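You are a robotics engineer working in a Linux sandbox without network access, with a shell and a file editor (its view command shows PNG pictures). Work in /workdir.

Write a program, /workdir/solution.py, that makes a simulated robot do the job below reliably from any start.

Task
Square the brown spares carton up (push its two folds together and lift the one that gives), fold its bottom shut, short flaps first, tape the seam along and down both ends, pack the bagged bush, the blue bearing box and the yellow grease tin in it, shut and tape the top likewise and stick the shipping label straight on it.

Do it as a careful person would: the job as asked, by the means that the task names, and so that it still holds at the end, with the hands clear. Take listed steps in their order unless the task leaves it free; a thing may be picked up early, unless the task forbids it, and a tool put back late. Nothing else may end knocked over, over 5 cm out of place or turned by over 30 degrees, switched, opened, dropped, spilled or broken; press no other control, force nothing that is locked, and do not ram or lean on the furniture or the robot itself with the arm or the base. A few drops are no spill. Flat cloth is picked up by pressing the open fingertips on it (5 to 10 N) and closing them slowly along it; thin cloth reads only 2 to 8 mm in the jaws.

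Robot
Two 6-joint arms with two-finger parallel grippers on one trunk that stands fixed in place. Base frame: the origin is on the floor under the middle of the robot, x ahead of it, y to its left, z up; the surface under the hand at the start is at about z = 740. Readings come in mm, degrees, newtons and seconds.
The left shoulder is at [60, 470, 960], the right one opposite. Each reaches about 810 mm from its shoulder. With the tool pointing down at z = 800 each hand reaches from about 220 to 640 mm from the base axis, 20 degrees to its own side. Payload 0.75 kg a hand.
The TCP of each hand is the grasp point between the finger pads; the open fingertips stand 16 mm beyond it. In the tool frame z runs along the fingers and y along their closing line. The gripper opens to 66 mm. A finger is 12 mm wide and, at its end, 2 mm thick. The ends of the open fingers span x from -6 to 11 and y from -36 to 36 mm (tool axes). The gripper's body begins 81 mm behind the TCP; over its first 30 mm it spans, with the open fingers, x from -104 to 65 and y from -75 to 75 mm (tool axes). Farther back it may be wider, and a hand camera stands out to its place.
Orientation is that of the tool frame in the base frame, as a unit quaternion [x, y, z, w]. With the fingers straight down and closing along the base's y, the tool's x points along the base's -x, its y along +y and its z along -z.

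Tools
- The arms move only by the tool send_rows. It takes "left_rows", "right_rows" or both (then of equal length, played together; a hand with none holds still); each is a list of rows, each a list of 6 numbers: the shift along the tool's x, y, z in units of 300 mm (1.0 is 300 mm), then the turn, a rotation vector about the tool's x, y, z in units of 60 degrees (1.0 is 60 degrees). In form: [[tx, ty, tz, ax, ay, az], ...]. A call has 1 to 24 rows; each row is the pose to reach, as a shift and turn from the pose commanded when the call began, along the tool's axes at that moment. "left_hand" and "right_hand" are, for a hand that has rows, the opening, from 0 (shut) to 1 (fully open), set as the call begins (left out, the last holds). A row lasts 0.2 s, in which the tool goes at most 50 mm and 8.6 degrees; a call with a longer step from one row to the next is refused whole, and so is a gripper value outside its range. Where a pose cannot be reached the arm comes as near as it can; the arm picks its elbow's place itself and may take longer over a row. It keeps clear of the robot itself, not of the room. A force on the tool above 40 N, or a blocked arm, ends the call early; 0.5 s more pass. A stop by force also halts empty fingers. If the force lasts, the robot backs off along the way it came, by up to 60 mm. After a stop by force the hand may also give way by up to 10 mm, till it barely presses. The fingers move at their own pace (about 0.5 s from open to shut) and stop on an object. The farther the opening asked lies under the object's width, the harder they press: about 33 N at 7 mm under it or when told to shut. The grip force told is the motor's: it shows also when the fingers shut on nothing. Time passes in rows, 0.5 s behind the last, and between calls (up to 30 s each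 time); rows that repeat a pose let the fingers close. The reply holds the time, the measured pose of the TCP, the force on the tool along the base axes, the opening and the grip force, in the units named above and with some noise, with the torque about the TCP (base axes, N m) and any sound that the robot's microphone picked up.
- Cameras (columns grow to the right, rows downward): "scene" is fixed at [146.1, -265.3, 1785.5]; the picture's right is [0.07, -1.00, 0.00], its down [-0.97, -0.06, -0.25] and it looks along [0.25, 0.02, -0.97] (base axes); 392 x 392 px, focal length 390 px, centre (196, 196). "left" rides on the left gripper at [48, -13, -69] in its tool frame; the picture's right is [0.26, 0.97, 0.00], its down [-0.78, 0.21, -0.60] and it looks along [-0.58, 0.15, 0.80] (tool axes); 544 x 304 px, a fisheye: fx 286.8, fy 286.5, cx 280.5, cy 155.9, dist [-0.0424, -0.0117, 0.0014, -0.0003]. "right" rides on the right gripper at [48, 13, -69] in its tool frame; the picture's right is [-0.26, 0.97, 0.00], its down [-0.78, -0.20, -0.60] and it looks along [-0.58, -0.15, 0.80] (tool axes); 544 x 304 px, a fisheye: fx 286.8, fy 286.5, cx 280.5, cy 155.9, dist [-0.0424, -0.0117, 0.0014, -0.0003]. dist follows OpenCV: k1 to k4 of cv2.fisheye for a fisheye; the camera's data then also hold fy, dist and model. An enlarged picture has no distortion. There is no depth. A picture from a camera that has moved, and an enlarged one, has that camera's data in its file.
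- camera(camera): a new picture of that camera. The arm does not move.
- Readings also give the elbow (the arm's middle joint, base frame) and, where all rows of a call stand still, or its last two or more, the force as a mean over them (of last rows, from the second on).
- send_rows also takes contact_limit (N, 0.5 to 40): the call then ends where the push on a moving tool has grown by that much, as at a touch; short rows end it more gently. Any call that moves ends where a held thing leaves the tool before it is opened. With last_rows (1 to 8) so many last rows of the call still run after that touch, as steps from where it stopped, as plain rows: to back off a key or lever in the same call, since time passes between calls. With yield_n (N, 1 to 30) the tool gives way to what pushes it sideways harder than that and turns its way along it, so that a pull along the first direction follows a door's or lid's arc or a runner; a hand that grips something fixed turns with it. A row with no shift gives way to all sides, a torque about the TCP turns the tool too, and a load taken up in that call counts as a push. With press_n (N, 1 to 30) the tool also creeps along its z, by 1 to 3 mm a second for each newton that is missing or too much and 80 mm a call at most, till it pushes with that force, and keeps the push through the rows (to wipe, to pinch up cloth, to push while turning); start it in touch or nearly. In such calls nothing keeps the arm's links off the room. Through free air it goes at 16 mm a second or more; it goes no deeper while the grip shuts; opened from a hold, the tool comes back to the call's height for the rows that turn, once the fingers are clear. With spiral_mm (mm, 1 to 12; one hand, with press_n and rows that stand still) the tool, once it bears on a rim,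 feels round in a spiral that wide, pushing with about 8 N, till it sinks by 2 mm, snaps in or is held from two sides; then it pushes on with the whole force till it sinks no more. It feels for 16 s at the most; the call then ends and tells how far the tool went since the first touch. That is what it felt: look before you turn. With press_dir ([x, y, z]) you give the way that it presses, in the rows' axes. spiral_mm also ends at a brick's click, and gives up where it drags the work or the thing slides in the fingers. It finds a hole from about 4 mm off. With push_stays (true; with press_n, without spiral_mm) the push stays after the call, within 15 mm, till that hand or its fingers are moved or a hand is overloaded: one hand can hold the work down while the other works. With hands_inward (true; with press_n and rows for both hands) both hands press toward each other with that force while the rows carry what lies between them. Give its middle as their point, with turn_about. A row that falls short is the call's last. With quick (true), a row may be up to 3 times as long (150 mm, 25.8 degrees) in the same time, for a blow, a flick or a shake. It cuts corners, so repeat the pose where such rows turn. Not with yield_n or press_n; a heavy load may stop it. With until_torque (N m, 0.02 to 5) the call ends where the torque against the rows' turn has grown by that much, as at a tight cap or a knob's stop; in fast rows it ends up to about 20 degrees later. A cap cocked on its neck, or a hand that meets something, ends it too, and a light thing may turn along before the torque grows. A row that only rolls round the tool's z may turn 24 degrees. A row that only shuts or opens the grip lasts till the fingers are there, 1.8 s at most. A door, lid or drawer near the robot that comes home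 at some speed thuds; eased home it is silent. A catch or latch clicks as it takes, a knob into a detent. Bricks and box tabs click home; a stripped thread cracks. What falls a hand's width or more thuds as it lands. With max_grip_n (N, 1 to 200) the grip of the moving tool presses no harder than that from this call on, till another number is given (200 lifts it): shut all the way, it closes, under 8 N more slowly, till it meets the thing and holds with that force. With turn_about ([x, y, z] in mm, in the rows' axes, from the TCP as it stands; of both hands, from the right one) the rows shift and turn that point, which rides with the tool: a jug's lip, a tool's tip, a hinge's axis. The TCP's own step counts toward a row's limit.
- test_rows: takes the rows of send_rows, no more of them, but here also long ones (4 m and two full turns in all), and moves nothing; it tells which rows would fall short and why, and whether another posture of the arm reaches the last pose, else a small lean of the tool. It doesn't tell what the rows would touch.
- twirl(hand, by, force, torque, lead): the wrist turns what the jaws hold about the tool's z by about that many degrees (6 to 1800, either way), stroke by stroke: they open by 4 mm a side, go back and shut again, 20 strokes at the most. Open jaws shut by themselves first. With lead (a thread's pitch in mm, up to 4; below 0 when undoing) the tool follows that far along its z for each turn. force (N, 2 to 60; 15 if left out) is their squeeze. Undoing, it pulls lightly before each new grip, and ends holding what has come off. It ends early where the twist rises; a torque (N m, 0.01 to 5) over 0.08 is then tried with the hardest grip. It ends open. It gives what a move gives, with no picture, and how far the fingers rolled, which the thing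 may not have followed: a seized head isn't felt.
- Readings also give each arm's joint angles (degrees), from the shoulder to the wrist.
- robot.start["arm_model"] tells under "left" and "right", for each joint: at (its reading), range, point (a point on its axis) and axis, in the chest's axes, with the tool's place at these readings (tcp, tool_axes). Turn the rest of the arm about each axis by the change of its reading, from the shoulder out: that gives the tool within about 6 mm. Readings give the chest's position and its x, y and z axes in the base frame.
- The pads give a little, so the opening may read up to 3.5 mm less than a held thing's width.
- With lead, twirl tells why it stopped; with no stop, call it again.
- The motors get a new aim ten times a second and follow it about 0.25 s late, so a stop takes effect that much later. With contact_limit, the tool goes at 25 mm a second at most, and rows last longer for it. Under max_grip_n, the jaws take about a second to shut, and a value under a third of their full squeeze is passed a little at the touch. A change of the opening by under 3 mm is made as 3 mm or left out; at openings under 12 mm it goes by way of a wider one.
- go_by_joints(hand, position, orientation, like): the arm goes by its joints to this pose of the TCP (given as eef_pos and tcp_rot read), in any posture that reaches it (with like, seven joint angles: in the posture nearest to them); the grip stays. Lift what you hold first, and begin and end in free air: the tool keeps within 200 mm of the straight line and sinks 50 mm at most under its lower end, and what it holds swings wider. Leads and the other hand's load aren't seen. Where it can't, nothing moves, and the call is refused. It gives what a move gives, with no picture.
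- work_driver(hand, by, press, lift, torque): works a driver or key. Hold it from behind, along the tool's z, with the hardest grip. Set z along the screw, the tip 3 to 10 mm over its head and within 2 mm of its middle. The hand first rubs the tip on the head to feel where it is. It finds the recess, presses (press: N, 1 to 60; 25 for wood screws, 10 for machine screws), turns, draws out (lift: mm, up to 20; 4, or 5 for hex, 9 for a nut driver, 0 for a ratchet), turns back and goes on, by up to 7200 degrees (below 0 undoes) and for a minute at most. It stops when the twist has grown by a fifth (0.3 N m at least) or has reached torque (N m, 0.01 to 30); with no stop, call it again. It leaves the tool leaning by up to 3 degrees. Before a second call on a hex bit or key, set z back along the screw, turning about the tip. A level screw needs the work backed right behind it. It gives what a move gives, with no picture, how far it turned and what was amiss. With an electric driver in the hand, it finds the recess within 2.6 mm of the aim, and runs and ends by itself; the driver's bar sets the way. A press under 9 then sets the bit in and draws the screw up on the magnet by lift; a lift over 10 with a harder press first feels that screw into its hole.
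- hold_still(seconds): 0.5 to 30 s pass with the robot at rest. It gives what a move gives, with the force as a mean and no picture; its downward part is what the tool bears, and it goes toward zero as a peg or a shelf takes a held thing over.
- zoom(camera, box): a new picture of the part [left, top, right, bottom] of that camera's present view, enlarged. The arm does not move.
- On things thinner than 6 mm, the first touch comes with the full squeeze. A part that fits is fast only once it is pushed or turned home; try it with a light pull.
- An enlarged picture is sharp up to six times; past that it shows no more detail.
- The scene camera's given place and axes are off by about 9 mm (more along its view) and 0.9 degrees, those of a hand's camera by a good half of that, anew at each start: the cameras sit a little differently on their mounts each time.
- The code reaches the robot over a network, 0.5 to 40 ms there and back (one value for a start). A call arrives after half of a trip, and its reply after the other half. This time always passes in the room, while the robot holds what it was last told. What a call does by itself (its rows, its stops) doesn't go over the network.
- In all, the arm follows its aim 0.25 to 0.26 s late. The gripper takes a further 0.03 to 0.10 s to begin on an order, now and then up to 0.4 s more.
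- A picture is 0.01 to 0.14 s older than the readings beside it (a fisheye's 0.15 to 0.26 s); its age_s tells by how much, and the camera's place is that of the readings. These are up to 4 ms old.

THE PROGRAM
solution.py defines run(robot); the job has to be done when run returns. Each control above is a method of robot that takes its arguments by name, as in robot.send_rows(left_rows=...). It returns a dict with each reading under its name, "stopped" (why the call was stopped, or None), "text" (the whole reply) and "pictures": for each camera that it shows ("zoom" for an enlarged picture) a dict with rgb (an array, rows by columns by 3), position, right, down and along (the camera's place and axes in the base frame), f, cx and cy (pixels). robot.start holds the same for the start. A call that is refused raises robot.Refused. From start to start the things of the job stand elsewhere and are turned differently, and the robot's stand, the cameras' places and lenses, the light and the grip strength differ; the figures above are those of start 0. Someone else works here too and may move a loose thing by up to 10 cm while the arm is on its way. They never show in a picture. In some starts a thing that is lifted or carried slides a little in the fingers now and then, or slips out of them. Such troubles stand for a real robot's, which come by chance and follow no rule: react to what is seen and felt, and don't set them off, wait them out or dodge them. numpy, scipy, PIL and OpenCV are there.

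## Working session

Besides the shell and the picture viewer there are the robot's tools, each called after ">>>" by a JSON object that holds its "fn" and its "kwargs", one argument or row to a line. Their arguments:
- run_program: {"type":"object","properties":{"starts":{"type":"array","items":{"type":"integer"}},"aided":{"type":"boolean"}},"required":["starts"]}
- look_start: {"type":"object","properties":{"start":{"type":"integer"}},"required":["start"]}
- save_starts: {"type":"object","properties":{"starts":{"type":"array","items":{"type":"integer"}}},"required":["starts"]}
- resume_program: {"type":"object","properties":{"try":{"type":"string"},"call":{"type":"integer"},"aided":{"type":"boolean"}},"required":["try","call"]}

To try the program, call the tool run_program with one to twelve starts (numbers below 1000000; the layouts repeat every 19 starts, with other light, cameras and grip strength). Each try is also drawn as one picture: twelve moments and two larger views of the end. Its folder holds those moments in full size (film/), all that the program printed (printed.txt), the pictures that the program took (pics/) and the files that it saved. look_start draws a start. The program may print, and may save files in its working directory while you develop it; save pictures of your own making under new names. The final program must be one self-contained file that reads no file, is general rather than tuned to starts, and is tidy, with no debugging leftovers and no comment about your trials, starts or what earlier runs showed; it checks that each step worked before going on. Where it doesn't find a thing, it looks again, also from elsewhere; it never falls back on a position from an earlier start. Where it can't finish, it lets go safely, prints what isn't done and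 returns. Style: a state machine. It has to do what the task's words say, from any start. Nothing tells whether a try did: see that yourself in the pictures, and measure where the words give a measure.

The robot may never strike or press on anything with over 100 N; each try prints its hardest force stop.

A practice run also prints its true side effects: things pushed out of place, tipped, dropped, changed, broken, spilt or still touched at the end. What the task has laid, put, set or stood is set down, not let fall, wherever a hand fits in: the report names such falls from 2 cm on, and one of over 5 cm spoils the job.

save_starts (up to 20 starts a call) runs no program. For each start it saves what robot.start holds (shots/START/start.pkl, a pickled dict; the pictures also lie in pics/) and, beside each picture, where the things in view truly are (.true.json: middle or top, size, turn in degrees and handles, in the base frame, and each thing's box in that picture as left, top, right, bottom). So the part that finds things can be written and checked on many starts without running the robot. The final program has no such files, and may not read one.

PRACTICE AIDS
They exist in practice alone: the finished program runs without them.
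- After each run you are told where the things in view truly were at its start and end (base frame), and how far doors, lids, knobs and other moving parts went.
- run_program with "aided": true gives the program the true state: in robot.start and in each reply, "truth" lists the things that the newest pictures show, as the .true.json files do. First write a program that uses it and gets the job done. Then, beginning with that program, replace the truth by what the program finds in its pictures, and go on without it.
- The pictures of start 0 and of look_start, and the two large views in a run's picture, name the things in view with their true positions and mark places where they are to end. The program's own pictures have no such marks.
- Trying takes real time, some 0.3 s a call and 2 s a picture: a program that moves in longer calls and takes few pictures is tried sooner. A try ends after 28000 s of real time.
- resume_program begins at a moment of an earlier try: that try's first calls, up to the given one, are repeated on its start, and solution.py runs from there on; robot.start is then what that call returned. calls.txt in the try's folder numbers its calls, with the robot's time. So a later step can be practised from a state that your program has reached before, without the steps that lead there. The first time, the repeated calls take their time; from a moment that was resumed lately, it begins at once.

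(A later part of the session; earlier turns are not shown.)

```bash
cd /workdir; cat dev/p1_geo.py dev/p2_arm.py
```

```text
import itertools
from collections import Counter
from contextlib import suppress
from functools import cached_property

import cv2
import numpy as np
from numpy.linalg import inv, norm
from scipy import ndimage
from scipy.optimize import least_squares
from scipy.spatial.transform import Rotation

# ---------------------------------------------------------------- geometry (mm, degrees, 4x4 poses)

HANDS = ('left', 'right')
TABLE = 740.0


def V(*a):
    return np.array(a, float)


X, Y, Z = np.eye(3)


def unit(v):
    return np.asarray(v, float) / norm(v)


def sin(a):
    return np.sin(np.radians(a))


def cos(a):
    return np.cos(np.radians(a))


def wrap(a, period=360):
    return (a + period / 2) % period - period / 2


def bearing(v):
    return np.degrees(np.arctan2(v[1], v[0]))


def shift(x=0.0, y=0.0, z=0.0):
    T = np.eye(4)
    T[:3, 3] = x, y, z
    return T


def turn(x=0.0, y=0.0, z=0.0):
    T = np.eye(4)
    T[:3, :3] = cv2.Rodrigues(np.radians(V(x, y, z)))[0]
    return T


def small(v):
    return shift(*v[:3]) @ turn(*v[3:6])


def rotvec(R):
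    return np.degrees(Rotation.from_matrix(R[:3, :3]).as_rotvec())


def local(A, B):
    """Shift and turn from pose A to pose B along A's axes."""
    D = inv(A) @ B
    return np.r_[D[:3, 3], rotvec(D)]


def apply(T, points):
    return np.asarray(points, float) @ T[:3, :3].T + T[:3, 3]


def facing(point, z, y):
    """Pose at the point with this z axis and its y axis as near to y as can be."""
    T = shift(*point)
    z = unit(z)
    x = unit(np.cross(y, z))
    T[:3, :3] = np.column_stack([x, np.cross(z, x), z])
    return T


def level(x, y, z=TABLE, yaw=0.0):
    return shift(x, y, z) @ turn(z=yaw)


def heading(T):
    return bearing(T[:2, 0])


DOWN = turn(y=180)


# ---------------------------------------------------------------- arms

SHOULDER = {'left': V(60, 470, 960), 'right': V(60, -470, 960)}
SIGN = {'left': -1, 'right': 1}
UPPER, ELBOW_OFFSET, FORE, WRIST = 305.9, 11.23, 300.0, 199.7
LIMITS = V([-175, 175], [-104, 70], [2, 178], [-175, 175], [-105, 126], [-175, 175])
FRICTION = V(0.08, 0.74, 0.42, 0.16, 0.2, 0.16)  # degrees by which a joint trails its command
STIFFNESS = V(84, 280, 230, 60, 96, 12)  # N m per radian
NO_PUSH, NO_LOAD = np.zeros(3), np.zeros((0, 4))


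class Trouble(Exception):
    """A step did not work out."""


def expect(condition, trouble):
    if not condition:
        raise Trouble(trouble)


def links(hand, q):
    """Poses of the shoulder, the elbow, the forearm's end, the wrist and the TCP."""
    s = SIGN[hand]
    shoulder = shift(*SHOULDER[hand]) @ turn(z=s * q[0])
    elbow = shoulder @ turn(y=q[1] + ELBOW_OFFSET) @ shift(z=UPPER) @ turn(y=q[2] - ELBOW_OFFSET)
    fore = elbow @ shift(z=FORE) @ turn(z=s * q[3])
    wrist = fore @ turn(y=q[4])
    return shoulder, elbow, fore, wrist, wrist @ turn(z=s * q[5]) @ shift(z=WRIST)


def forward(hand, q):
    return links(hand, q)[-1]


def inverse(hand, T):
    """Both elbow-up joint solutions for a TCP pose; none where it is out of reach."""
    s = SIGN[hand]
    w = T[:3, 3] - T[:3, 2] * WRIST - SHOULDER[hand]
    d = norm(w)
    if not 30 < d < UPPER + FORE - 0.5:
        return []
    azimuth, polar = bearing(w), bearing([w[2], norm(w[:2])])
    q2 = polar - np.degrees(np.arccos((UPPER ** 2 + d * d - FORE ** 2) / (2 * UPPER * d))) - ELBOW_OFFSET
    pitch = polar + np.degrees(np.arccos((FORE ** 2 + d * d - UPPER ** 2) / (2 * FORE * d)))
    M = (turn(z=azimuth) @ turn(y=pitch)).T @ T
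    q4, q5, q6 = bearing(M[:2, 2]), np.degrees(np.arccos(np.clip(M[2, 2], -1, 1))), bearing([-M[2, 0], M[2, 1]])
    q = V(s * azimuth, q2, pitch - q2, s * q4, q5, s * q6)
    return [q, twin(q)]


def twin(q):
    """The other posture of the wrist that gives the same pose."""
    return V(*q[:3], wrap(q[3] + 180), -q[4], wrap(q[5] + 180))


def margin(q):
    return np.minimum(q - LIMITS[:, 0], LIMITS[:, 1] - q).min()


def jacobian(hand, q):
    """TCP motion (m, rad; base axes) for each joint's motion (rad)."""
    shoulder, elbow, fore, wrist, tool = links(hand, q)
    s = SIGN[hand]
    axes = np.array([s * Z, shoulder[:3, 1], elbow[:3, 1], s * fore[:3, 2], fore[:3, 1], s * tool[:3, 2]])
    pivots = np.array([T[:3, 3] for T in (shoulder, shoulder, elbow, fore, fore, fore)])
    return np.hstack([np.cross(axes, tool[:3, 3] - pivots) / 1000, axes]).T


def sag(q):
    """Degrees by which the joints sink under the arm's own weight."""
    upper, fore, tool = sin(q[1] + ELBOW_OFFSET), sin(q[1] + q[2]), forward('right', np.r_[0, q[1:]])[0, 2]
    return V(0, 1.1 * upper + 0.42 * fore + 0.4 * tool, 0.38 * fore + 0.35 * tool, 0, 0, 0)


class Arm:
    """One arm: its calibration, where it is, where it should be and what it was told."""

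    def __init__(self, hand):
        self.hand = hand
        self.offset = np.zeros(6)  # true minus read joint angles
        self.base = np.zeros(3)  # true minus given place of the shoulder
        self.mount = np.zeros(6)  # true against given place of the camera
        self.read = self.goal = self.sent = None
        self.way = np.zeros(6)  # side of the friction on which each joint lies
        self.trim = np.zeros(6)
        self.push = np.zeros(6)  # force and torque that the tool should exert
        self.load = NO_LOAD  # balls that fill what the hand carries, in the tool's frame

    @property
    def pose(self):
        return shift(*self.base) @ forward(self.hand, self.read + self.offset)

    @property
    def aim(self):
        return shift(*self.base) @ forward(self.hand, self.goal + self.offset)

    def solve(self, T, near=None, room=1.5):
        found = [q - self.offset for q in inverse(self.hand, shift(*-self.base) @ T)]
        if near is not None:
            found.sort(key=lambda q: np.abs(q - near).sum())
        return found[0] if found and margin(found[0]) > room else None

    def command(self, q, push):
        """The joint command that brings the soft arm to q while it exerts this push."""
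        self.way = np.clip(self.way + 2 * (q - self.goal), -1, 1)
        self.goal, self.push = q, push
        bend = np.degrees(jacobian(self.hand, q).T @ push / STIFFNESS)
        sent = q - sag(q) + self.way * FRICTION + self.trim + bend
        return np.clip(sent, LIMITS[:, 0] + 0.3, LIMITS[:, 1] - 0.3)

    def rest(self):
        """After a stop the robot takes the measured pose as its command."""
        self.goal, self.sent = self.read.copy(), self.read.copy()
        self.way, self.trim, self.push = np.zeros((3, 6))


class Rig:
    """The robot, moved and read in calibrated poses."""

    def __init__(self, robot):
        self.robot = robot
        self.reading = {}
        self.arm = {hand: Arm(hand) for hand in HANDS}
        self.scene_mount = np.zeros(6)
        self.scene_given = robot.start['pictures']['scene']
        self.balance = {camera: tint(data['rgb']) for camera, data in robot.start['pictures'].items()}
        self.note(robot.start)
        self.rest()

    def rest(self):
        for arm in self.arm.values():
            arm.rest()

    def note(self, reply):
        self.reading.update({k: v for k, v in reply.items() if k.startswith(HANDS)})
        for hand, arm in self.arm.items():
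            arm.read = np.delete(V(*self.reading[hand + '_joint angles']), 2)
            if arm.sent is not None and abs(wrap(arm.read[3] - arm.sent[3])) > 90:
                arm.goal, arm.sent = twin(arm.goal), twin(arm.sent)
        return reply

    def order(self, control, commands, **arguments):
        """Call a control that brings the arms to these joint commands."""
        try:
            reply = getattr(self.robot, control)(**arguments)
        except self.robot.Refused as refusal:
            for hand in commands:
                self.arm[hand].goal = self.arm[hand].read
            raise Trouble(f'the robot refused a move: {refusal}')
        for hand, q in commands.items():
            self.arm[hand].sent = q
        if self.note(reply)['stopped']:
            self.rest()
            raise Trouble(reply['stopped'])

    def pose(self, hand):
        return self.arm[hand].pose

    def aim(self, hand):
        return self.arm[hand].aim

    def force(self, hand):
        return V(*self.reading[hand + '_force'])

    def width(self, hand):
        return self.reading[hand + '_grip_width']

    def move(self, ways, step=40, swing=7, **options):
        """Go straight through each hand's poses."""
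        ways = {hand: list(np.reshape(way, (-1, 4, 4))) for hand, way in ways.items()}
        count = max(map(len, ways.values()))
        ways = {hand: [self.aim(hand)] + way + way[-1:] * (count - len(way)) for hand, way in ways.items()}
        paths = {hand: [self.arm[hand].goal] for hand in ways}
        for i in range(count):
            legs = {hand: local(way[i], way[i + 1]) for hand, way in ways.items()}
            rows = int(max(max(norm(leg[:3]) / step, norm(leg[3:]) / swing) for leg in legs.values())) + 1
            for hand, leg in legs.items():
                for j in range(1, rows + 1):
                    T = ways[hand][i] @ small(leg * j / rows)
                    q = self.arm[hand].solve(T, paths[hand][-1])
                    expect(q is not None, f'the {hand} hand cannot reach {T[:3, 3].round()}')
                    paths[hand].append(q)
        self.play({hand: path[1:] for hand, path in paths.items()}, **options)

    def play(self, paths, push=None, grip=None, **options):
        """Play joint paths; the pushes change evenly on the way, the grips at its start."""
        count = len(next(iter(paths.values())))
        joints = {}
        for hand, path in paths.items():
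            arm = self.arm[hand]
            end = np.r_[push[hand], 0, 0, 0][:6] if hand in (push or {}) else arm.push
            pushes = np.linspace(arm.push, end, count + 1)[1:]
            joints[hand] = [arm.sent] + [arm.command(q, w) for q, w in zip(path, pushes)]
        rows = []
        for i in range(count):
            legs = [local(forward(hand, q[i]), forward(hand, q[i + 1])) for hand, q in joints.items()]
            parts = int(max(max(norm(leg[:3]) / 47, norm(leg[3:]) / 8.2) for leg in legs)) + 1
            rows += [{hand: q[i] + (q[i + 1] - q[i]) * (j + 1) / parts for hand, q in joints.items()}
                     for j in range(parts)]
        options.update({hand + '_hand': float(np.clip(mm / 66, 0, 1)) for hand, mm in (grip or {}).items()})
        for first in range(0, len(rows), 24):
            part = rows[first:first + 24]
            for hand in paths:
                start = forward(hand, self.arm[hand].sent)
                options[hand + '_rows'] = [(local(start, forward(hand, row[hand])) / np.repeat([300, 60], 3)).tolist()
                                           for row in part]
            self.order('send_rows', part[-1], **options)

    def stay(self, hands, rows=3, **options):
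        self.play({hand: [self.arm[hand].goal] * rows for hand in hands}, **options)

    def settle(self, hands, within=1.5, tries=2):
        """Take up what the soft joints still lack."""
        for _ in range(tries):
            late = [hand for hand in hands if norm(local(self.pose(hand), self.aim(hand))[:3]) > within]
            if not late:
                break
            for arm in (self.arm[hand] for hand in late):
                lack = arm.goal - arm.read
                arm.way = np.where(np.abs(lack) > 0.15, np.sign(lack), arm.way)
                arm.trim = np.clip(arm.trim + 0.8 * lack, -3, 3)
            self.stay(late, 2)

    def grip(self, openings, rows=4, **options):
        self.stay(openings, rows, grip=openings, **options)

    def jump(self, hand, q):
        """Go to these joint readings through free air."""
        arm = self.arm[hand]
        arm.trim = np.zeros(6)
        sent = arm.command(q, np.zeros(6))
        told = forward(hand, sent)
        self.order('go_by_joints', {hand: sent}, hand=hand, position=told[:3, 3].tolist(), like=np.insert(sent, 2, 0).tolist(),
                   orientation=Rotation.from_matrix(told[:3, :3]).as_quat().tolist())

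    def picture(self, camera, data):
        view = View(data, self.balance[camera])
        if camera == 'scene':
            seat = View(self.scene_given).pose
            view.pose = seat @ small(self.scene_mount) @ inv(seat) @ view.pose
        else:
            arm = self.arm[camera]
            view.on_tool = inv(forward(camera, arm.read)) @ view.pose
            view.joints = arm.read
            view.pose = arm.pose @ remount(view.on_tool, arm.mount)
        return view

    def see(self, camera):
        return self.picture(camera, self.note(self.robot.camera(camera=camera))['pictures'][camera])

    def look(self, point, size):
        """An enlarged scene picture of about this many mm round a point."""
        whole = self.picture('scene', self.scene_given)
        half = min(size / 2 * whole.f[0] / norm(point - whole.pose[:3, 3]), whole.centre.min() - 1)
        u = np.clip(whole.project(point), half, 2 * whole.centre - half)
        reply = self.robot.zoom(camera='scene', box=np.r_[u - half, u + half].tolist())
        return self.picture('scene', reply['pictures']['zoom'])
```

```bash
cd /workdir; cat dev/p3_see.py dev/p4_plan.py
```

```text
# ---------------------------------------------------------------- pictures

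LENS = {hand: facing(V(47.8, 12.8 * s, -69.4), V(-0.578, -0.153 * s, 0.802), V(-0.775, -0.206 * s, -0.597))
        for hand, s in SIGN.items()}
SIGHT = {hand: unit(LENS[hand][:3, 2] + V(0.25, 0, 0.1)) for hand in HANDS}  # where the fingers hide least


def remount(on_tool, mount):
    return shift(*(on_tool[:3, 3] + mount[:3])) @ turn(*mount[3:]) @ shift(*-on_tool[:3, 3]) @ on_tool


def opened(mask, size=3):
    return cv2.morphologyEx(mask.astype(np.uint8), cv2.MORPH_OPEN, np.ones((size, size), np.uint8)) > 0


def grown(mask, size):
    return cv2.dilate(mask.astype(np.uint8), np.ones((size, size), np.uint8)) > 0


def crossings(score, where, most):
    """Some of the sub-pixel places at which the score changes its sign."""
    found = []
    for axis in (0, 1):
        after = np.roll(score, -1, axis)
        hit = where & (score * after < 0)
        hit[-1, :] = hit[:, -1] = False
        y, x = np.nonzero(hit)
        t = score[hit] / (score[hit] - after[hit])
        found.append(np.c_[x + t * axis, y + t * (1 - axis)] + 0.5)
    return np.random.default_rng(0).permutation(np.vstack(found))[:most]


def tint(rgb):
    """Factors for red, green and blue that make the green mat in this picture grey."""
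    image = cv2.blur(rgb.astype(np.float32), (3, 3)).reshape(-1, 3) + 2
    red, _, blue = np.log(image / image[:, 1:2]).T
    mat = (red < -0.17) & (red > -0.55) & (blue < -0.05) & (blue > -0.45) & (image[:, 1] > 45)
    return np.exp(-V(np.median(red[mat]), 0, np.median(blue[mat]))) if mat.sum() > 500 else V(1.38, 1, 1.23)


# least and most red, least and most blue (as logs of their ratio to green), least brightness; all against the mat
COLOURS = {'mat': (-0.16, 0.13, -0.2, 0.16, 0.25), 'card': (0.4, 0.78, -0.4, 0.0, 0.3), 'tape': (0.56, 0.98, -1.9, -0.4, 0.25),
           'red': (1.0, 3, -0.4, 0.5, 0.1), 'yellow': (0.2, 0.56, -4, -0.35, 1.0), 'blue': (-1.5, 0.2, 0.42, 2, 0.2),
           'pale': (0.16, 0.45, 0.04, 0.33, 0.8), 'white': (0.16, 0.45, 0.0, 0.33, 1.2)}


class View:
    """A picture with its camera."""

    def __init__(self, data, balance=1.0):
        self.rgb, self.balance = data['rgb'], balance
        self.pose = shift(*data['position'])
        self.pose[:3, :3] = Rotation.from_matrix(np.column_stack([data[k] for k in ('right', 'down', 'along')])).as_matrix()
        self.f = V(data['f'], data.get('fy', data['f']))
        self.centre = V(data['cx'], data['cy'])
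        self.dist = data.get('dist')

    def bend(self, angle):
        return 1 + sum(k * angle ** (2 * i + 2) for i, k in enumerate(self.dist))

    def project(self, points):
        p = apply(inv(self.pose), points)
        r = norm(p[..., :2], axis=-1, keepdims=True) + 1e-9
        angle = np.minimum(np.arctan2(r, p[..., 2:]), 1.4)
        return self.centre + self.f * p[..., :2] / r * (np.tan(angle) if self.dist is None else angle * self.bend(angle))

    def rays(self, pixels):
        """Unit directions of pixels in the camera's own axes."""
        xy = (np.asarray(pixels, float) - self.centre) / self.f
        r = norm(xy, axis=-1, keepdims=True) + 1e-9
        angle = np.arctan(r)
        if self.dist is not None:
            for _ in range(9):
                angle = r / self.bend(np.minimum(angle, 1.4))
        return np.concatenate([xy / r * np.sin(angle), np.cos(angle)], -1)

    @cached_property
    def image(self):
        return (cv2.GaussianBlur(self.rgb.astype(np.float32), (0, 0), 0.7) + 2) * self.balance

    @cached_property
    def masks(self):
        level = self.image[..., 1]
        red, blue = np.log(self.image[..., 0] / level), np.log(self.image[..., 2] / level)
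        hues = {name: (red > c[0]) & (red < c[1]) & (blue > c[2]) & (blue < c[3]) for name, c in COLOURS.items()}
        table = (hues['mat'] | hues['card']) & (level > 30)
        usual = np.median(level[table]) if table.mean() > 0.03 else 110
        masks = {name: hue & (level > COLOURS[name][4] * usual) for name, hue in hues.items()}
        return dict(masks, bright=(level > 0.6 * usual) & ~masks['mat'] & ~masks['card'])

    def mask(self, *colours):
        return np.any([self.masks[name] for name in colours], axis=0)

    def at(self, points, *colours):
        """How much the picture has these colours where the points appear; without colours, whether they appear."""
        u = (self.project(points) - 0.5).reshape(-1, 2)
        mask = self.mask(*colours) if colours else self.rgb.max(2) > 3
        return ndimage.map_coordinates(mask.astype(np.float32), u.T[::-1], order=1).reshape(np.shape(points)[:-1])

    def outline(self, colours, ground=(), most=300):
        """Rays to the places where these colours meet those of the ground, or any other."""
        thing = opened(self.mask(*colours))
        ground = opened(self.mask(*ground)) if ground else ~ndimage.binary_fill_holes(thing)
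        thing, ground = (cv2.GaussianBlur(mask.astype(np.float32), (0, 0), 1.5) for mask in (thing, ground))
        return self.rays(crossings(thing - ground, (thing > 0.08) & (ground > 0.08), most))

    def card_outline(self, most=400):
        """Rays to the places where card meets the mat."""
        near = grown(opened(self.mask('card')), 7) & grown(opened(self.mask('mat')), 7)
        return self.rays(crossings(self.image[..., 0] - 1.33 * self.image[..., 1], near, most))

    def misses(self, rays, pose, quads):
        """Pixels by which each ray misses the outline of the quads at this pose."""
        return outside(rays, apply(inv(self.pose) @ pose, quads)) * self.f[0]


def grid(frame, length, width, step):
    """Points in rows and columns on the frame's xy plane."""
    x, y = np.mgrid[-length / 2:length / 2 + 1e-6:step, -width / 2:width / 2 + 1e-6:step]
    return apply(frame, np.dstack([x, y, 0 * x]))


def patches(mask):
    """The mask's connected parts, the largest first."""
    labels, count = ndimage.label(mask)
    return [labels == i + 1 for i in np.argsort(-np.bincount(labels.ravel())[1:])[:8]]


def rectangle(points):
    """Middle, size and turn (within 45 degrees) of the least rectangle round points in a plane."""
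    middle, size, yaw = cv2.minAreaRect(points[:, :2].astype(np.float32))
    return V(*middle), V(*size)[::1 if abs(wrap(yaw, 180)) <= 45 else -1], wrap(yaw, 90)


def outside(rays, quads):
    """Angle by which each ray from the origin misses the union of the quads; below 0 inside."""
    normals = np.cross(quads, np.roll(quads, -1, 1))
    normals /= norm(normals, axis=2, keepdims=True) + 1e-12
    middle = quads.mean(1)
    middle /= norm(middle, axis=1, keepdims=True)
    normals *= -np.sign(np.einsum('qed,qd->qe', normals, middle))[..., None]
    by_edges = (rays @ normals.reshape(-1, 3).T).reshape(len(rays), len(quads), 4).max(2)
    spread = np.arccos(np.einsum('qed,qd->qe', quads / norm(quads, axis=2, keepdims=True), middle).min(1).clip(-1, 1))
    return np.maximum(by_edges, np.arccos((rays @ middle.T).clip(-1, 1)) - spread).min(1)


def slopes(function, x, step=1e-3):
    value = function(x)
    return value, np.column_stack([(function(x + d) - value) / step for d in step * np.eye(len(x))])


def robust_fit(misses, spread, widest=16.0):
    """Parameters of about this spread that make most misses (px) vanish; their covariance; the share that fits."""
    x, spread = np.zeros(len(spread)), np.asarray(spread, float)
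    for scale in np.geomspace(widest, 0.5, 6):
        for _ in range(6):
            e, J = slopes(lambda v: misses(v * spread), x)
            weight = 60 / max(len(e), 1) / (scale ** 2 + e ** 2)
            H = J.T @ (J * weight[:, None]) + np.eye(len(x))
            change = np.linalg.solve(H, J.T @ (weight * e) + x)
            x = x - change
            if np.abs(J @ change).max(initial=0) < 0.15 * scale:
                break
    return x * spread, inv(H) * np.outer(spread, spread), np.sum(np.abs(e) < 1.2) / max(len(e), 1)


# ---------------------------------------------------------------- the carton's shape

LENGTH, WIDTH, CARD, FLAP = 240.0, 170.0, 3.7, 86.0
HALF_HEIGHT = (46.8, 50.8)  # of the short and of the long walls
END, BACK = LENGTH / 2 + CARD, WIDTH / 2 + CARD  # from the middle to the outer face of a short and of a long wall
OPEN_END, SHUT_END = HALF_HEIGHT[1] + FLAP, HALF_HEIGHT[1] + CARD  # from the middle to an open and to a shut end


def panels(angle=90.0, top=(0, 0, 0, 0), bottom=(0, 0, 0, 0)):
    """Both faces of all walls and flaps: x runs along the seam, z to the top; sides left, back, right, front."""
    across = WIDTH * V(-cos(angle), sin(angle), 0)
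    corners = [X * LENGTH / 2 * i + across / 2 * j for i, j in ((1, -1), (1, 1), (-1, 1), (-1, -1))]
    quads = []
    for side in range(4):
        a, b = corners[side], corners[(side + 1) % 4]
        along = unit(b - a)
        out, up = V(along[1], -along[0], 0), Z * HALF_HEIGHT[side % 2]
        for face in (0, CARD):
            quads.append(np.array([a - up, b - up, b + up, a + up]) + out * face)
            for end, fold in ((1, top[side]), (-1, bottom[side])):
                hinge = end * up + out * CARD / 2 + (out * cos(fold) + end * Z * sin(fold)) * (face - CARD / 2)
                p, q, reach = a + 3 * along + hinge, b - 3 * along + hinge, FLAP * (end * Z * cos(fold) - out * sin(fold))
                quads.append([p, q, q + reach, p + reach])
    return np.array(quads)


def lying(x, y, yaw, angle):
    """Pose of the carton that lies on its front wall, whose middle is at x, y; yaw is the way to its top."""
    return shift(x, y, TABLE + CARD) @ turn(z=yaw) @ facing((0, 0, 0), X, Z) @ shift(*V(-cos(angle), sin(angle), 0) * WIDTH / 2)


def box_faces(low, high):
    """The six faces of a box between two corners."""
    corners = V(*itertools.product(*zip(low, high)))
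    return corners[[[0, 1, 3, 2], [4, 5, 7, 6], [0, 1, 5, 4], [2, 3, 7, 6], [0, 2, 6, 4], [1, 3, 7, 5]]]


def drum_faces(radius, low, high):
    """Faces that cover an upright cylinder: overlapping strips across its ends, and its sides."""
    strips = [apply(turn(z=a), box_faces((-radius, -radius * 0.134, low), (radius, radius * 0.134, high))[[0, 1, 4, 5]])
              for a in range(0, 180, 15)]
    return np.vstack(strips)


# ---------------------------------------------------------------- keeping clear of things

HULL = V([0, 60, -96, 17], [0, -60, -96, 17], [0, 28, -97, 23], [0, -28, -97, 23], [0, 0, -135, 32], [0, 0, -168, 33], [0, 0, -200, 38],
         [-70, 0, -135, 24], [-40, 0, -135, 20], [48, 0, -75, 20],
         *[(-92, y, z, 13) for y in (10, -10) for z in (-117, -153)])  # the hand as balls: x, y, z, radius
PARK = {'left': shift(280, 470, 1050) @ DOWN, 'right': shift(170, -720, 1050) @ DOWN}


def block(pose, *size):
    """An obstacle: a box about this pose."""
    return inv(pose), V(*size) / 2


TABLE_TOP, TRUNK = block(shift(400, 0, TABLE - 500), 3000, 3000, 1000), block(shift(-72, 0, 800), 500, 1210, 64)


def gap(balls, blocks):
    """Least distance between the balls (x, y, z and maybe a radius) and the blocks."""
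    least = np.inf
    for frame, half in blocks:
        p = np.abs(apply(frame, balls[:, :3])) - half
        least = min(least, (norm(np.maximum(p, 0), axis=1) + np.minimum(p.max(1), 0) - balls[:, 3:].sum(1)).min())
    return least


def apart(some, others):
    return (norm(some[:, None, :3] - others[:, :3], axis=2) - some[:, None, 3] - others[:, 3]).min()


def carried(pose, balls):
    return np.c_[apply(pose, balls[:, :3]), balls[:, 3:]]


def skin(quads, step=30):
    """Points all over the quads, as balls of no size."""
    rows = [np.linspace(a + (d - a) * t, b + (c - b) * t, int(norm(b - a) / step) + 2)
            for a, b, c, d in quads for t in np.linspace(0, 1, int(norm(d - a) / step) + 2)]
    return np.pad(np.vstack(rows), ((0, 0), (0, 1)))


def hand_hull(tool, opening=66):
    """Balls that fill the hand; the last four are its fingertips."""
    fingers = [(2, side * (opening / 2 + radius * 0.6), z, radius)
               for z, radius in ((-58, 19), (-32, 14), (-10, 9), (8, 6)) for side in (1, -1)]
    return carried(tool, np.vstack([HULL, fingers]))


def hull(arm, q, opening):
    """Balls that fill the load, the forearm and the hand at these joint readings."""
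    _, elbow, fore, _, tool = links(arm.hand, q + arm.offset)
    forearm = np.c_[np.linspace(elbow[:3, 3], fore[:3, 3], 6), np.full(6, 38)]
    return np.vstack([carried(tool, arm.load), forearm, hand_hull(tool, opening)]) + np.r_[arm.base, 0]


def dense(way, step=35, swing=10):
    out = [way[0]]
    for A, B in zip(way, way[1:]):
        leg = local(A, B)
        count = int(max(norm(leg[:3]) / step, norm(leg[3:]) / swing)) + 1
        out += [A @ small(leg * j / count) for j in range(1, count + 1)]
    return out


def rate(arm, way, blocks, opening=66, start=None):
    """How awkward the way is in the arm's best posture for it, and the joints at its start."""
    way, best = dense(way), (np.inf, None)
    for first in [q - arm.offset for q in inverse(arm.hand, shift(*-arm.base) @ way[0])] if start is None else [start]:
        path = [first]
        for T in way:
            path.append(arm.solve(T, path[-1], 4))
            if path[-1] is None:
                break
        else:
            path = np.array(path[1:])
            balls = np.array([hull(arm, q, opening) for q in path])
            room = min(gap(balls.reshape(-1, 4), [TRUNK, *blocks]), gap(balls[:, len(arm.load):-4].reshape(-1, 4), [TABLE_TOP]))
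            jolt = np.abs(np.diff(path, axis=0)).max(initial=0)
            cost = (2 * jolt + 2 * max(0, 25 - np.abs(path[:, 4]).min()) + max(0, 20 - min(map(margin, path)))
                    + 2 * max(0, 32 - path[:, 2].min()) + 0.05 * np.abs(path[:, 3:]).mean(0).sum() + 4 * max(0, 20 - room))
            if room > 0 and jolt < 45 and cost < best[0]:
                best = cost, path[0]
    return best


def choose(arm, make, options, blocks, opening=66, start=None):
    """The option whose way make(*option) is least awkward, and the joints at that way's start."""
    (cost, q), option = min(((rate(arm, make(*option), blocks, opening, start), option) for option in options),
                            key=lambda entry: entry[0][0])
    expect(q is not None, f'the {arm.hand} arm finds no clear way to do it')
    say('CHOSE', arm.hand, make.__qualname__.replace('.<locals>', ''), V(*option), round(cost), q.round())  # DEV
    return option, q


def choose_both(rig, make, options, blocks):
    """The least awkward ways make(hand, *option) on which the shut hands keep apart; the joints at their starts."""
    rated = [[(*rate(rig.arm[hand], way, blocks, 0), way) for way in (make(hand, *option) for option in options[hand])]
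             for hand in HANDS]
    best = np.inf, None
    for left, right in itertools.product(*rated):
        room = min(apart(hand_hull(A, 0), hand_hull(right[2][min(i, len(right[2]) - 1)], 0)) for i, A in enumerate(left[2]))
        cost = left[0] + right[0] + 3 * max(0, 20 - room)
        if room > 3 and cost < best[0]:
            best = cost, (left, right)
    expect(best[1], 'the arms find no clear way to do it')
    say('CHOSE both', round(best[0]), *[(r.index(e) if 0 else round(e[0]), e[1].round()) for r, e in zip(rated, best[1])])  # DEV
    return ({hand: entry[i] for hand, entry in zip(HANDS, best[1])} for i in (2, 1))


def parked(arm):
    return arm.solve(PARK[arm.hand], V(0, 0, 90, 0, 90, 0))


def travel(rig, hand, q, blocks):
    """Go through free air to the joint readings q, by way of higher places where needed."""
    arm, other = rig.arm[hand], rig.arm[HANDS[hand == 'left']]
    other = hull(other, other.read, rig.width(other.hand))

    def room(a, b):
        balls = np.vstack([hull(arm, a + (b - a) * t, rig.width(hand))
                           for t in np.linspace(0, 1, int(np.abs(b - a).max() / 8) + 3)[1:-1]])
        return min(gap(balls, [TABLE_TOP, TRUNK, *blocks]), apart(balls, other))

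    def raised(p, by):
        return V(p[0], max(p[1] - by, -60), *p[2:])

    here, park = arm.goal, parked(arm)
    if np.abs(q - here).max() < 1:
        return
    routes = [[q]] + [[raised(p, by), q] for by in (15, 30) for p in (here, q)]
    routes += [[raised(here, by), raised(q, by), q] for by in (15, 30, 45)] + [[park, q], [raised(here, 30), park, raised(q, 30), q]]
    best = None
    for route in routes:
        least = min(room(a, b) for a, b in zip([here] + route, route))
        if best is None or least > best[0] + 3:
            best = least, route
        if least > 20:
            break
    if best[0] < 15: say('TRAVEL', hand, 'room', round(best[0]), len(best[1]))  # DEV
    expect(best[0] > 0, f'the {hand} arm finds no clear way there')
    for p in best[1]:
        rig.jump(hand, p)


def withdraw(rig, hand, by=70):
    """Take the hand off whatever it touches."""
    here = rig.aim(hand)
    for T in (shift(z=by) @ here @ shift(z=-20), shift(z=by / 2) @ here @ shift(z=-by / 2), here @ shift(z=-by)):
        with suppress(Trouble):
            return rig.move({hand: T}, step=15, push={hand: NO_PUSH})


def aimed(hand, T, target, distance):
    """The pose T, shifted so that the hand's camera has the target in clear view at this distance."""
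    return shift(*target - apply(T, LENS[hand][:3, 3] + SIGHT[hand] * distance)) @ T


def look_from(rig, hand, target, directions, distance, blocks):
    """A picture of the target from the hand's camera, along one of the directions."""
    def make(roll, *direction):
        return [aimed(hand, facing((0, 0, 0), direction, V(cos(roll), sin(roll), 0)) @ inv(facing((0, 0, 0), SIGHT[hand], Y)), target, distance)]

    _, q = choose(rig.arm[hand], make, [(roll, *d) for roll in range(0, 360, 30) for d in directions], blocks)
    travel(rig, hand, q, blocks)
    rig.grip({hand: 66}, 2)
    return rig.see(hand)
```

```bash
cd /workdir; cat dev/p5_cal.py dev/p6_find.py
```

```text
# ---------------------------------------------------------------- calibration on the flat carton

FLAT = 2.0  # the flat carton's corner angle
FINGER = V([8, 33, 16], [-2, 33, 16], [-13, 33, -24], [18, 50, -24])  # outline of an open finger's end


def flat_carton(view):
    """Where the flat carton lies in a picture from above: x, y and yaw as in lying(); None if it is not seen."""
    points = grid(shift(400, -250, TABLE + 9), 700, 1200, 3)
    card = opened(view.at(points, 'card') > 0.5)
    parts = patches(grown(card, 5))
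    if not parts or parts[0].sum() < 3000:
        return None
    middle, size, yaw = rectangle(points[card & parts[0]])
    hidden = (V(2 * (FLAP + HALF_HEIGHT[1]), LENGTH + WIDTH) - size) / 2
    rays, shape, fits = view.card_outline(), panels(FLAT), []
    for sides in itertools.product(*((1, -1) if h > 8 else (0,) for h in hidden)):
        guess = V(*middle + turn(z=yaw)[:2, :2] @ (hidden * sides + V(0, WIDTH / 2)), yaw)
        change, _, share = robust_fit(lambda v: view.misses(rays, lying(*guess + v, FLAT), shape), (10, 10, 3))
        inner = grid(shift(*(guess + change)[:2], TABLE + 9) @ turn(z=yaw) @ shift(y=-WIDTH / 2), 250, 380, 10)
        fits.append((share - 3 * view.at(inner, 'mat').mean(), guess + change))
    score, place = max(fits, key=lambda fit: fit[0])
    return place if score > 0.4 else None


def camera_by_carton(view, carton):
    """The camera's pose that explains the flat carton's outline, and its covariance; None if none does."""
    rays, quads = view.card_outline(), apply(carton, panels(FLAT))
    change, cover, share = robust_fit(lambda v: outside(rays, apply(inv(view.pose @ small(v)), quads)) * view.f[0],
                                      (25, 25, 25, 4, 4, 4), 30)
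    return (view.pose @ small(change), cover) if share > 0.65 and len(rays) > 150 else None


def fingertip_rays(views):
    """Rays to the middle of each open fingertip, from pictures that show them against changing things."""
    view = views[0]
    level = cv2.GaussianBlur(np.percentile([v.rgb.max(2) for v in views], 75, axis=0).astype(np.float32), (0, 0), 0.6)
    low, high = cv2.erode(level, np.ones((5, 5))), cv2.dilate(level, np.ones((5, 5)))
    rays = view.rays(crossings(level - (low + high) / 2, (high > 1.7 * low) & (high > low + 30), 9000))
    found = []
    for side in (1, -1):
        quad = apply(inv(view.on_tool), FINGER * V(1, side, 1))
        change = np.zeros(3)
        for cone, widest in ((11, 12), (6, 2)):
            near = rays[rays @ unit(quad[:2].mean(0) + change) > cos(cone)]
            step, _, share = robust_fit(lambda v: outside(near, quad[None] + change + v) * view.f[0], (4, 4, 2), widest)
            change = change + step
        if share > 0.6:
            found.append((FINGER[:2].mean(0) * V(1, side, 1), unit(quad[:2].mean(0) + change)))
    return found


def adjust(rig, place, scene, sights, tips):
    """Fit the arms' errors, the cameras' mounts and the carton's place to all that was seen."""
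    arm_spread = [1.5, 1, 1, 4, 3, 3, 3, 3, 3, 0.35, 0.35, 0.35, 4, 4, 3]
    spread = V(*arm_spread, *arm_spread, 12, 12, 15, 1, 1, 1, 30, 30, 3)
    whiten = {}
    for hand in HANDS:
        for i, (view, _, cover) in enumerate(sights[hand]):
            play = slopes(lambda d: local(view.pose, forward(hand, view.joints + d) @ view.on_tool), np.zeros(6))[1]
            whiten[hand, i] = inv(np.linalg.cholesky(cover + 0.04 * play @ play.T + np.diag([1, 1, 1, .01, .01, .01])))
    seat = View(rig.scene_given).pose

    def misses(v):
        x = v * spread
        moved = lying(*place + x[36:], FLAT) @ inv(lying(*place, FLAT))
        out = [v, np.linalg.solve(np.linalg.cholesky(scene[2]),
                                  local(moved @ scene[1], seat @ small(x[30:36]) @ inv(seat) @ scene[0]))]
        for hand, errors in zip(HANDS, x[:30].reshape(2, -1)):
            offset, mount, base = np.split(errors, [6, 12])
            for i, (view, seen, _) in enumerate(sights[hand]):
                lens = remount(view.on_tool, mount)
                expected = shift(*base) @ forward(hand, view.joints + offset) @ lens
                out.append(whiten[hand, i] @ local(moved @ seen, expected))
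            out += [(unit(apply(inv(remount(LENS[hand], mount)), point)) - ray) / 0.005 for point, ray in tips[hand]]
        return np.concatenate(out)

    fit = least_squares(misses, np.zeros(len(spread)), loss='soft_l1', f_scale=2, ftol=1e-3)
    say('   cost', round(fit.cost), place + fit.x[36:] * spread[36:])  # DEV
    x = fit.x * spread
    for hand, errors in zip(HANDS, x[:30].reshape(2, -1)):
        rig.arm[hand].offset, rig.arm[hand].mount, rig.arm[hand].base = np.split(errors, [6, 12])
    rig.scene_mount = x[30:36]


def viewpoints(arm, target, blocks, count=7):
    """Widely different postures in which the hand's camera sees the target."""
    chance, found = np.random.default_rng(0), []
    for _ in range(2000):
        lean, side, roll, distance = chance.uniform([0, 0, -130, 280], [65, 360, 130, 520])
        T = aimed(arm.hand, turn(lean * cos(side), lean * sin(side)) @ turn(z=roll) @ DOWN, target, distance)
        q = arm.solve(T, room=8)
        if q is not None and T[2, :3] @ SIGHT[arm.hand] < -0.5 and q[4] > 15 and T[2, 3] > 910 and 250 < T[0, 3] < 500:
            wrist = links(arm.hand, q)[2][:3, 3]
            if wrist[2] > 1030 and wrist[0] > 200 and gap(hull(arm, q, 66), blocks) > 50:
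                found.append((distance, q))
    found = [q for _, q in sorted(found, key=lambda entry: entry[0])[:35]]
    chosen = found[:1]
    while 0 < len(chosen) < min(count, len(found)):
        chosen.append(max(found, key=lambda p: min(norm((p - q) * V(2, 2, 2, 1, 1, 0.5)) for q in chosen)))
    return sorted(chosen, key=lambda q: q[5])


def calibrate(rig, place, blocks):
    """Learn how the arms and cameras truly sit, from the flat carton that lies at this place."""
    carton = lying(*place, FLAT)
    view = rig.look(carton[:3, 3], 600)
    scene = camera_by_carton(view, carton)
    expect(scene, 'the carton does not look flat')
    sights, tips = {}, {}
    for hand in HANDS:
        views = []
        for q in viewpoints(rig.arm[hand], carton[:3, 3], blocks):
            travel(rig, hand, q, blocks)
            rig.grip({hand: 66}, 1)
            views.append(rig.see(hand))
        travel(rig, hand, parked(rig.arm[hand]), blocks)
        fits = [camera_by_carton(v, carton) for v in views]
        sights[hand] = [(v, *fit) for v, fit in zip(views, fits) if fit]
        expect(len(sights[hand]) >= 5, f'the {hand} camera did not make out the carton')
        tips[hand] = fingertip_rays(views)
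    again = outside(rig.look(carton[:3, 3], 600).card_outline(), apply(inv(scene[0]) @ carton, panels(FLAT)))
    expect(np.mean(np.abs(again) < 0.002) > 0.6, 'the carton was moved')
    adjust(rig, place, (view.pose, *scene), sights, tips)
    say('CAL', [(len(sights[h]), len(tips[h])) for h in HANDS], *[np.r_[a.offset, a.base, a.mount[:3]] for a in rig.arm.values()])  # DEV


# ---------------------------------------------------------------- finding things
# A stance is a pose on the table under the standing carton's middle: x across the seam, y along it to the left.
# The pose of a thing to pack lies under its middle, the label's in its middle with x away from the robot.
# The gun's lies in its roll's middle: x runs to the roller's end, z is up while it lies on the table.

BOX, TIN, BUSH = 'blue bearing box', 'yellow grease tin', 'bagged bush'
ITEMS = {BOX: (52, 22), TIN: (50, 30), BUSH: (42, 40)}  # width, height
LABEL, FEEDER_HEIGHT = V(114, 76), 75.0
GUN_LEVEL = TABLE + 29
GUN_HUB, GUN_ROLL = drum_faces(35.8, 23.4, 24.2), drum_faces(53.1, -24, 24.6)
GUN_RED = np.vstack([GUN_HUB, box_faces((-189, -37.5, -14), (-61.3, -16.5, 13.5))])  # hub and handle
ROOM = shift(450, -250, 0), 760, 1400  # where the table may be: middle, length, width


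def share_in(values, inner, outer, step):
    """For each place of a grid, the mean of the values in a ring round it."""
    reach = int(outer / step)
    distance = np.hypot(*np.mgrid[-reach:reach + 1, -reach:reach + 1]) * step
    ring = (distance >= inner) & (distance <= outer)
    return cv2.filter2D(values, -1, ring / ring.sum(), borderType=cv2.BORDER_CONSTANT)


def find_table(views):
    """The table's outline, from the mat that these pictures show."""
    points = grid(shift(z=TABLE) @ ROOM[0], *ROOM[1:], 8)
    mat = opened(np.any([view.at(points, 'mat') > 0.5 for view in views], axis=0))
    mat &= patches(grown(mat, 7))[0]
    return cv2.convexHull(points[mat][:, :2].astype(np.float32))[:, 0].astype(float)


def inside(outline, points):
    """How far each point lies inside a convex outline."""
    along = np.roll(outline, -1, 0) - outline
    inward = np.c_[-along[:, 1], along[:, 0]] / norm(along, axis=1, keepdims=True)
    return (np.asarray(points)[..., :2] @ inward.T - (outline * inward).sum(1)).min(-1)


def find_leaflet(view, label):
    """The foot of the white leaflet behind the carton, as points from right to left."""
    points = grid(level(700, -300), 440, 800, 5)
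    white = opened(view.at(points, 'white', 'pale') > 0.5, 5) & (norm(view.project(points) - view.project(label[:3, 3]), axis=2) > 36)
    large = np.any([part for part in patches(white) if part.sum() > 500] + [white & False], axis=0)
    strips = [points[large & (np.abs(points[..., 1] - y) < 30)] for y in range(-660, 60, 60)]
    return [V(strip[:, 0].min(), y) for strip, y in zip(strips, range(-660, 60, 60)) if len(strip)]


def leaflet_blocks(foot):
    """The leaflet that leans back from this foot line, as an obstacle."""
    if len(foot) < 2:
        return []
    foot = np.array(foot)
    front = foot[foot[:, 0] < foot[:, 0].min() + 45]
    yaw = np.clip(-bearing([1, np.polyfit(front[:, 1], front[:, 0], 1)[0]]), -15, 15) if len(front) > 3 else 0
    frame = level(front[:, 0].mean(), front[:, 1].mean(), TABLE, yaw)
    return [block(frame @ turn(y=20) @ shift(40, 0, 140), 100, max(np.ptp(front[:, 1]) + 100, 520), 300)]


def spot_item(view, name, points, allowed=True, ground='mat'):
    """The place in a grid (3 mm apart) that looks most like the thing; None if none does."""
    def share(inner, outer, *colours):
        return share_in(view.at(points, *colours), inner, outer, 3)

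    radius = ITEMS[name][0] / 2
    ring = radius + 9, radius + 20
    if name == BUSH:
        like = (share(0, radius, 'pale') > 0.3) & (share(0, 45, 'blue', 'yellow') < 0.02) & (share(*ring, 'pale') < 0.2)
    else:
        like = share(0, radius, 'blue' if name == BOX else 'yellow') > 0.15
    score = share(0, radius, 'bright', 'blue') * (like & allowed & (share(*ring, ground) > (0.5 if name == BUSH else 0.25)))
    best = points.reshape(-1, 3)[score.argmax()]
    near = (score > score.max() - 0.1) & (norm(points - best, axis=2) < radius)
    return points[near].mean(0) if score.max() > 0.45 else None


def find_item(view, name, table, near=None):
    width, height = ITEMS[name]
    area = (shift(z=TABLE) @ ROOM[0], *ROOM[1:]) if near is None else (level(*near[:2, 3]), 330, 330)
    points = grid(shift(z=height / 2) @ area[0], *area[1:], 3)
    spot = spot_item(view, name, points, inside(table, points) > 15)
    if spot is None:
        return None
    half, rays = width / 2, view.outline(['bright', 'blue'], ['mat'], 3000)
    towards = apply(inv(view.pose), spot)
    rays = rays[norm(np.cross(rays, towards), axis=1) < half + 22][:150]
    shape = box_faces((-half, -half, 0), (half, half, height)) if name == BOX else drum_faces(half, 0, height)
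    if len(rays) < 20:
        return level(*spot[:2])
    fits = []
    for yaw in (0, 30, 60) if name == BOX else (0,):
        change, _, share = robust_fit(lambda v: view.misses(rays, level(*spot[:2] + v[:2], TABLE, yaw + v[2]), shape) - v[3],
                                      (6, 6, 20 if name == BOX else 0.01, 1))
        fits.append((share, level(*spot[:2] + change[:2], TABLE, yaw + change[2])))
    share, pose = max(fits, key=lambda fit: fit[0])
    return pose if share > 0.35 else level(*spot[:2])


def find_gun(view, table):
    points = grid(shift(z=GUN_LEVEL + 25) @ ROOM[0], *ROOM[1:], 4)
    score = share_in(view.at(points, 'red'), 0, 34, 4) * (inside(table, points) > 0)
    score *= share_in(view.at(points, 'tape', 'yellow', 'card'), 39, 51, 4) > 0.25
    if score.max() < 0.5:
        return None
    hub = points.reshape(-1, 3)[score.argmax(), :2]
    handle = grid(shift(-120, -27, 5), 110, 16, 4)
    share, yaw = max((view.at(apply(level(*hub, GUN_LEVEL, yaw), handle), 'red').mean(), yaw) for yaw in range(-180, 180, 3))
    if share < 0.4:
        return None
    rays = view.outline(['red'], ['mat', 'tape', 'yellow'], 200)
    change, _, share = robust_fit(lambda v: view.misses(rays, level(*hub + v[:2], GUN_LEVEL, yaw + v[2]), GUN_RED) - v[3], (8, 8, 5, 0.7))
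    return level(*hub + change[:2], GUN_LEVEL, yaw + change[2]) if share > 0.4 else None


def gun_in_hand(view, tool, grip):
    """The hand's pose on the gun, from the hub and the roll that its camera shows; None if they are not near."""
    parts = []
    for rays, shape in ((view.outline(['red'], most=3000), GUN_HUB), (view.outline(['tape', 'card'], ['mat', 'pale'], 3000), GUN_ROLL)):
        parts.append((rays[np.abs(view.misses(rays, tool @ inv(grip), shape)) < 50][:100], shape))
    if len(parts[0][0]) < 50:
        return None
    change, _, share = robust_fit(lambda v: np.concatenate([view.misses(rays, tool @ small(v) @ inv(grip), shape) for rays, shape in parts]),
                                  (4, 1.5, 3, 1, 8, 1.5), 30)
    return grip @ inv(small(change)) if share > 0.4 else None


def find_label(view, frame, length, width):
    """The label, where it lies in the xy plane of the frame."""
    for step in (3, 1):
        points = grid(np.eye(4), length, width, step)
        white = ndimage.binary_fill_holes(opened(grown(view.at(apply(frame, points), 'white') > 0.4, 3), 1))
        found = [rectangle(points[part]) for part in patches(opened(white, 24 // step))]
        found = [(middle, yaw + 90 * (size[0] < size[1])) for middle, size, yaw in found
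                 if np.abs(np.sort(size)[::-1] - 2 * step - LABEL).max() < 6 + 3 * step]
        if not found:
            return None
        frame, length, width = frame @ level(*found[0][0], 0, wrap(found[0][1], 180)), 160, 120
    return frame


def find_tube(view, place, angles):
    """x, y, yaw and corner angle of the carton that lies near this place; None if it is not seen."""
    rays, fits = view.card_outline(), []
    for angle in angles:
        guess = V(*place[:3], angle)
        change, _, share = robust_fit(lambda v: view.misses(rays, lying(*guess + v), panels(angle + v[3])), (25, 25, 6, 15), 30)
        fits.append((share, guess + change))
    share, found = max(fits, key=lambda fit: fit[0])
    return found if share > 0.55 and len(rays) > 100 else None


def find_stance(view, guess, top, folds):
    """The stance of the carton that stands near the guess with its upper flaps at about these folds, or None."""
    lower = (0 if top > 150 else 90,) * 4
    rays, loose = view.card_outline(), np.where(np.less(folds, 45), 6, 0.01)

    def fit(start):
        def misses(v):
            body = start @ level(*v[:2], top - CARD - HALF_HEIGHT[1], 90 + v[2])
            return view.misses(rays, body, panels(90 + v[3], folds + v[4:], lower))
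        change, _, share = robust_fit(misses, (25, 25, 10, 3, *loose), 30)
        return share, start @ level(*change[:2], 0, change[2])

    if len(rays) < 100:
        return None
    share, stance = fit(guess)
    if share < 0.7:
        share, stance = max([(share, stance)] + [fit(guess @ level(70 * cos(a), 70 * sin(a), 0, yaw))
                                                 for a in range(0, 360, 60) for yaw in (-15, 15)], key=lambda entry: entry[0])
    say('   STANCE', stance[:2, 3], round(heading(stance), 1), 'share %.2f' % share, len(rays))  # DEV
    return stance if share > 0.5 else None


def taped(view, frame, length):
    """The share of a line along the frame's x axis that the picture shows under tape."""
    return np.mean(view.at(grid(frame, length, 24, 4), 'tape').mean(1) > 0.5)
```

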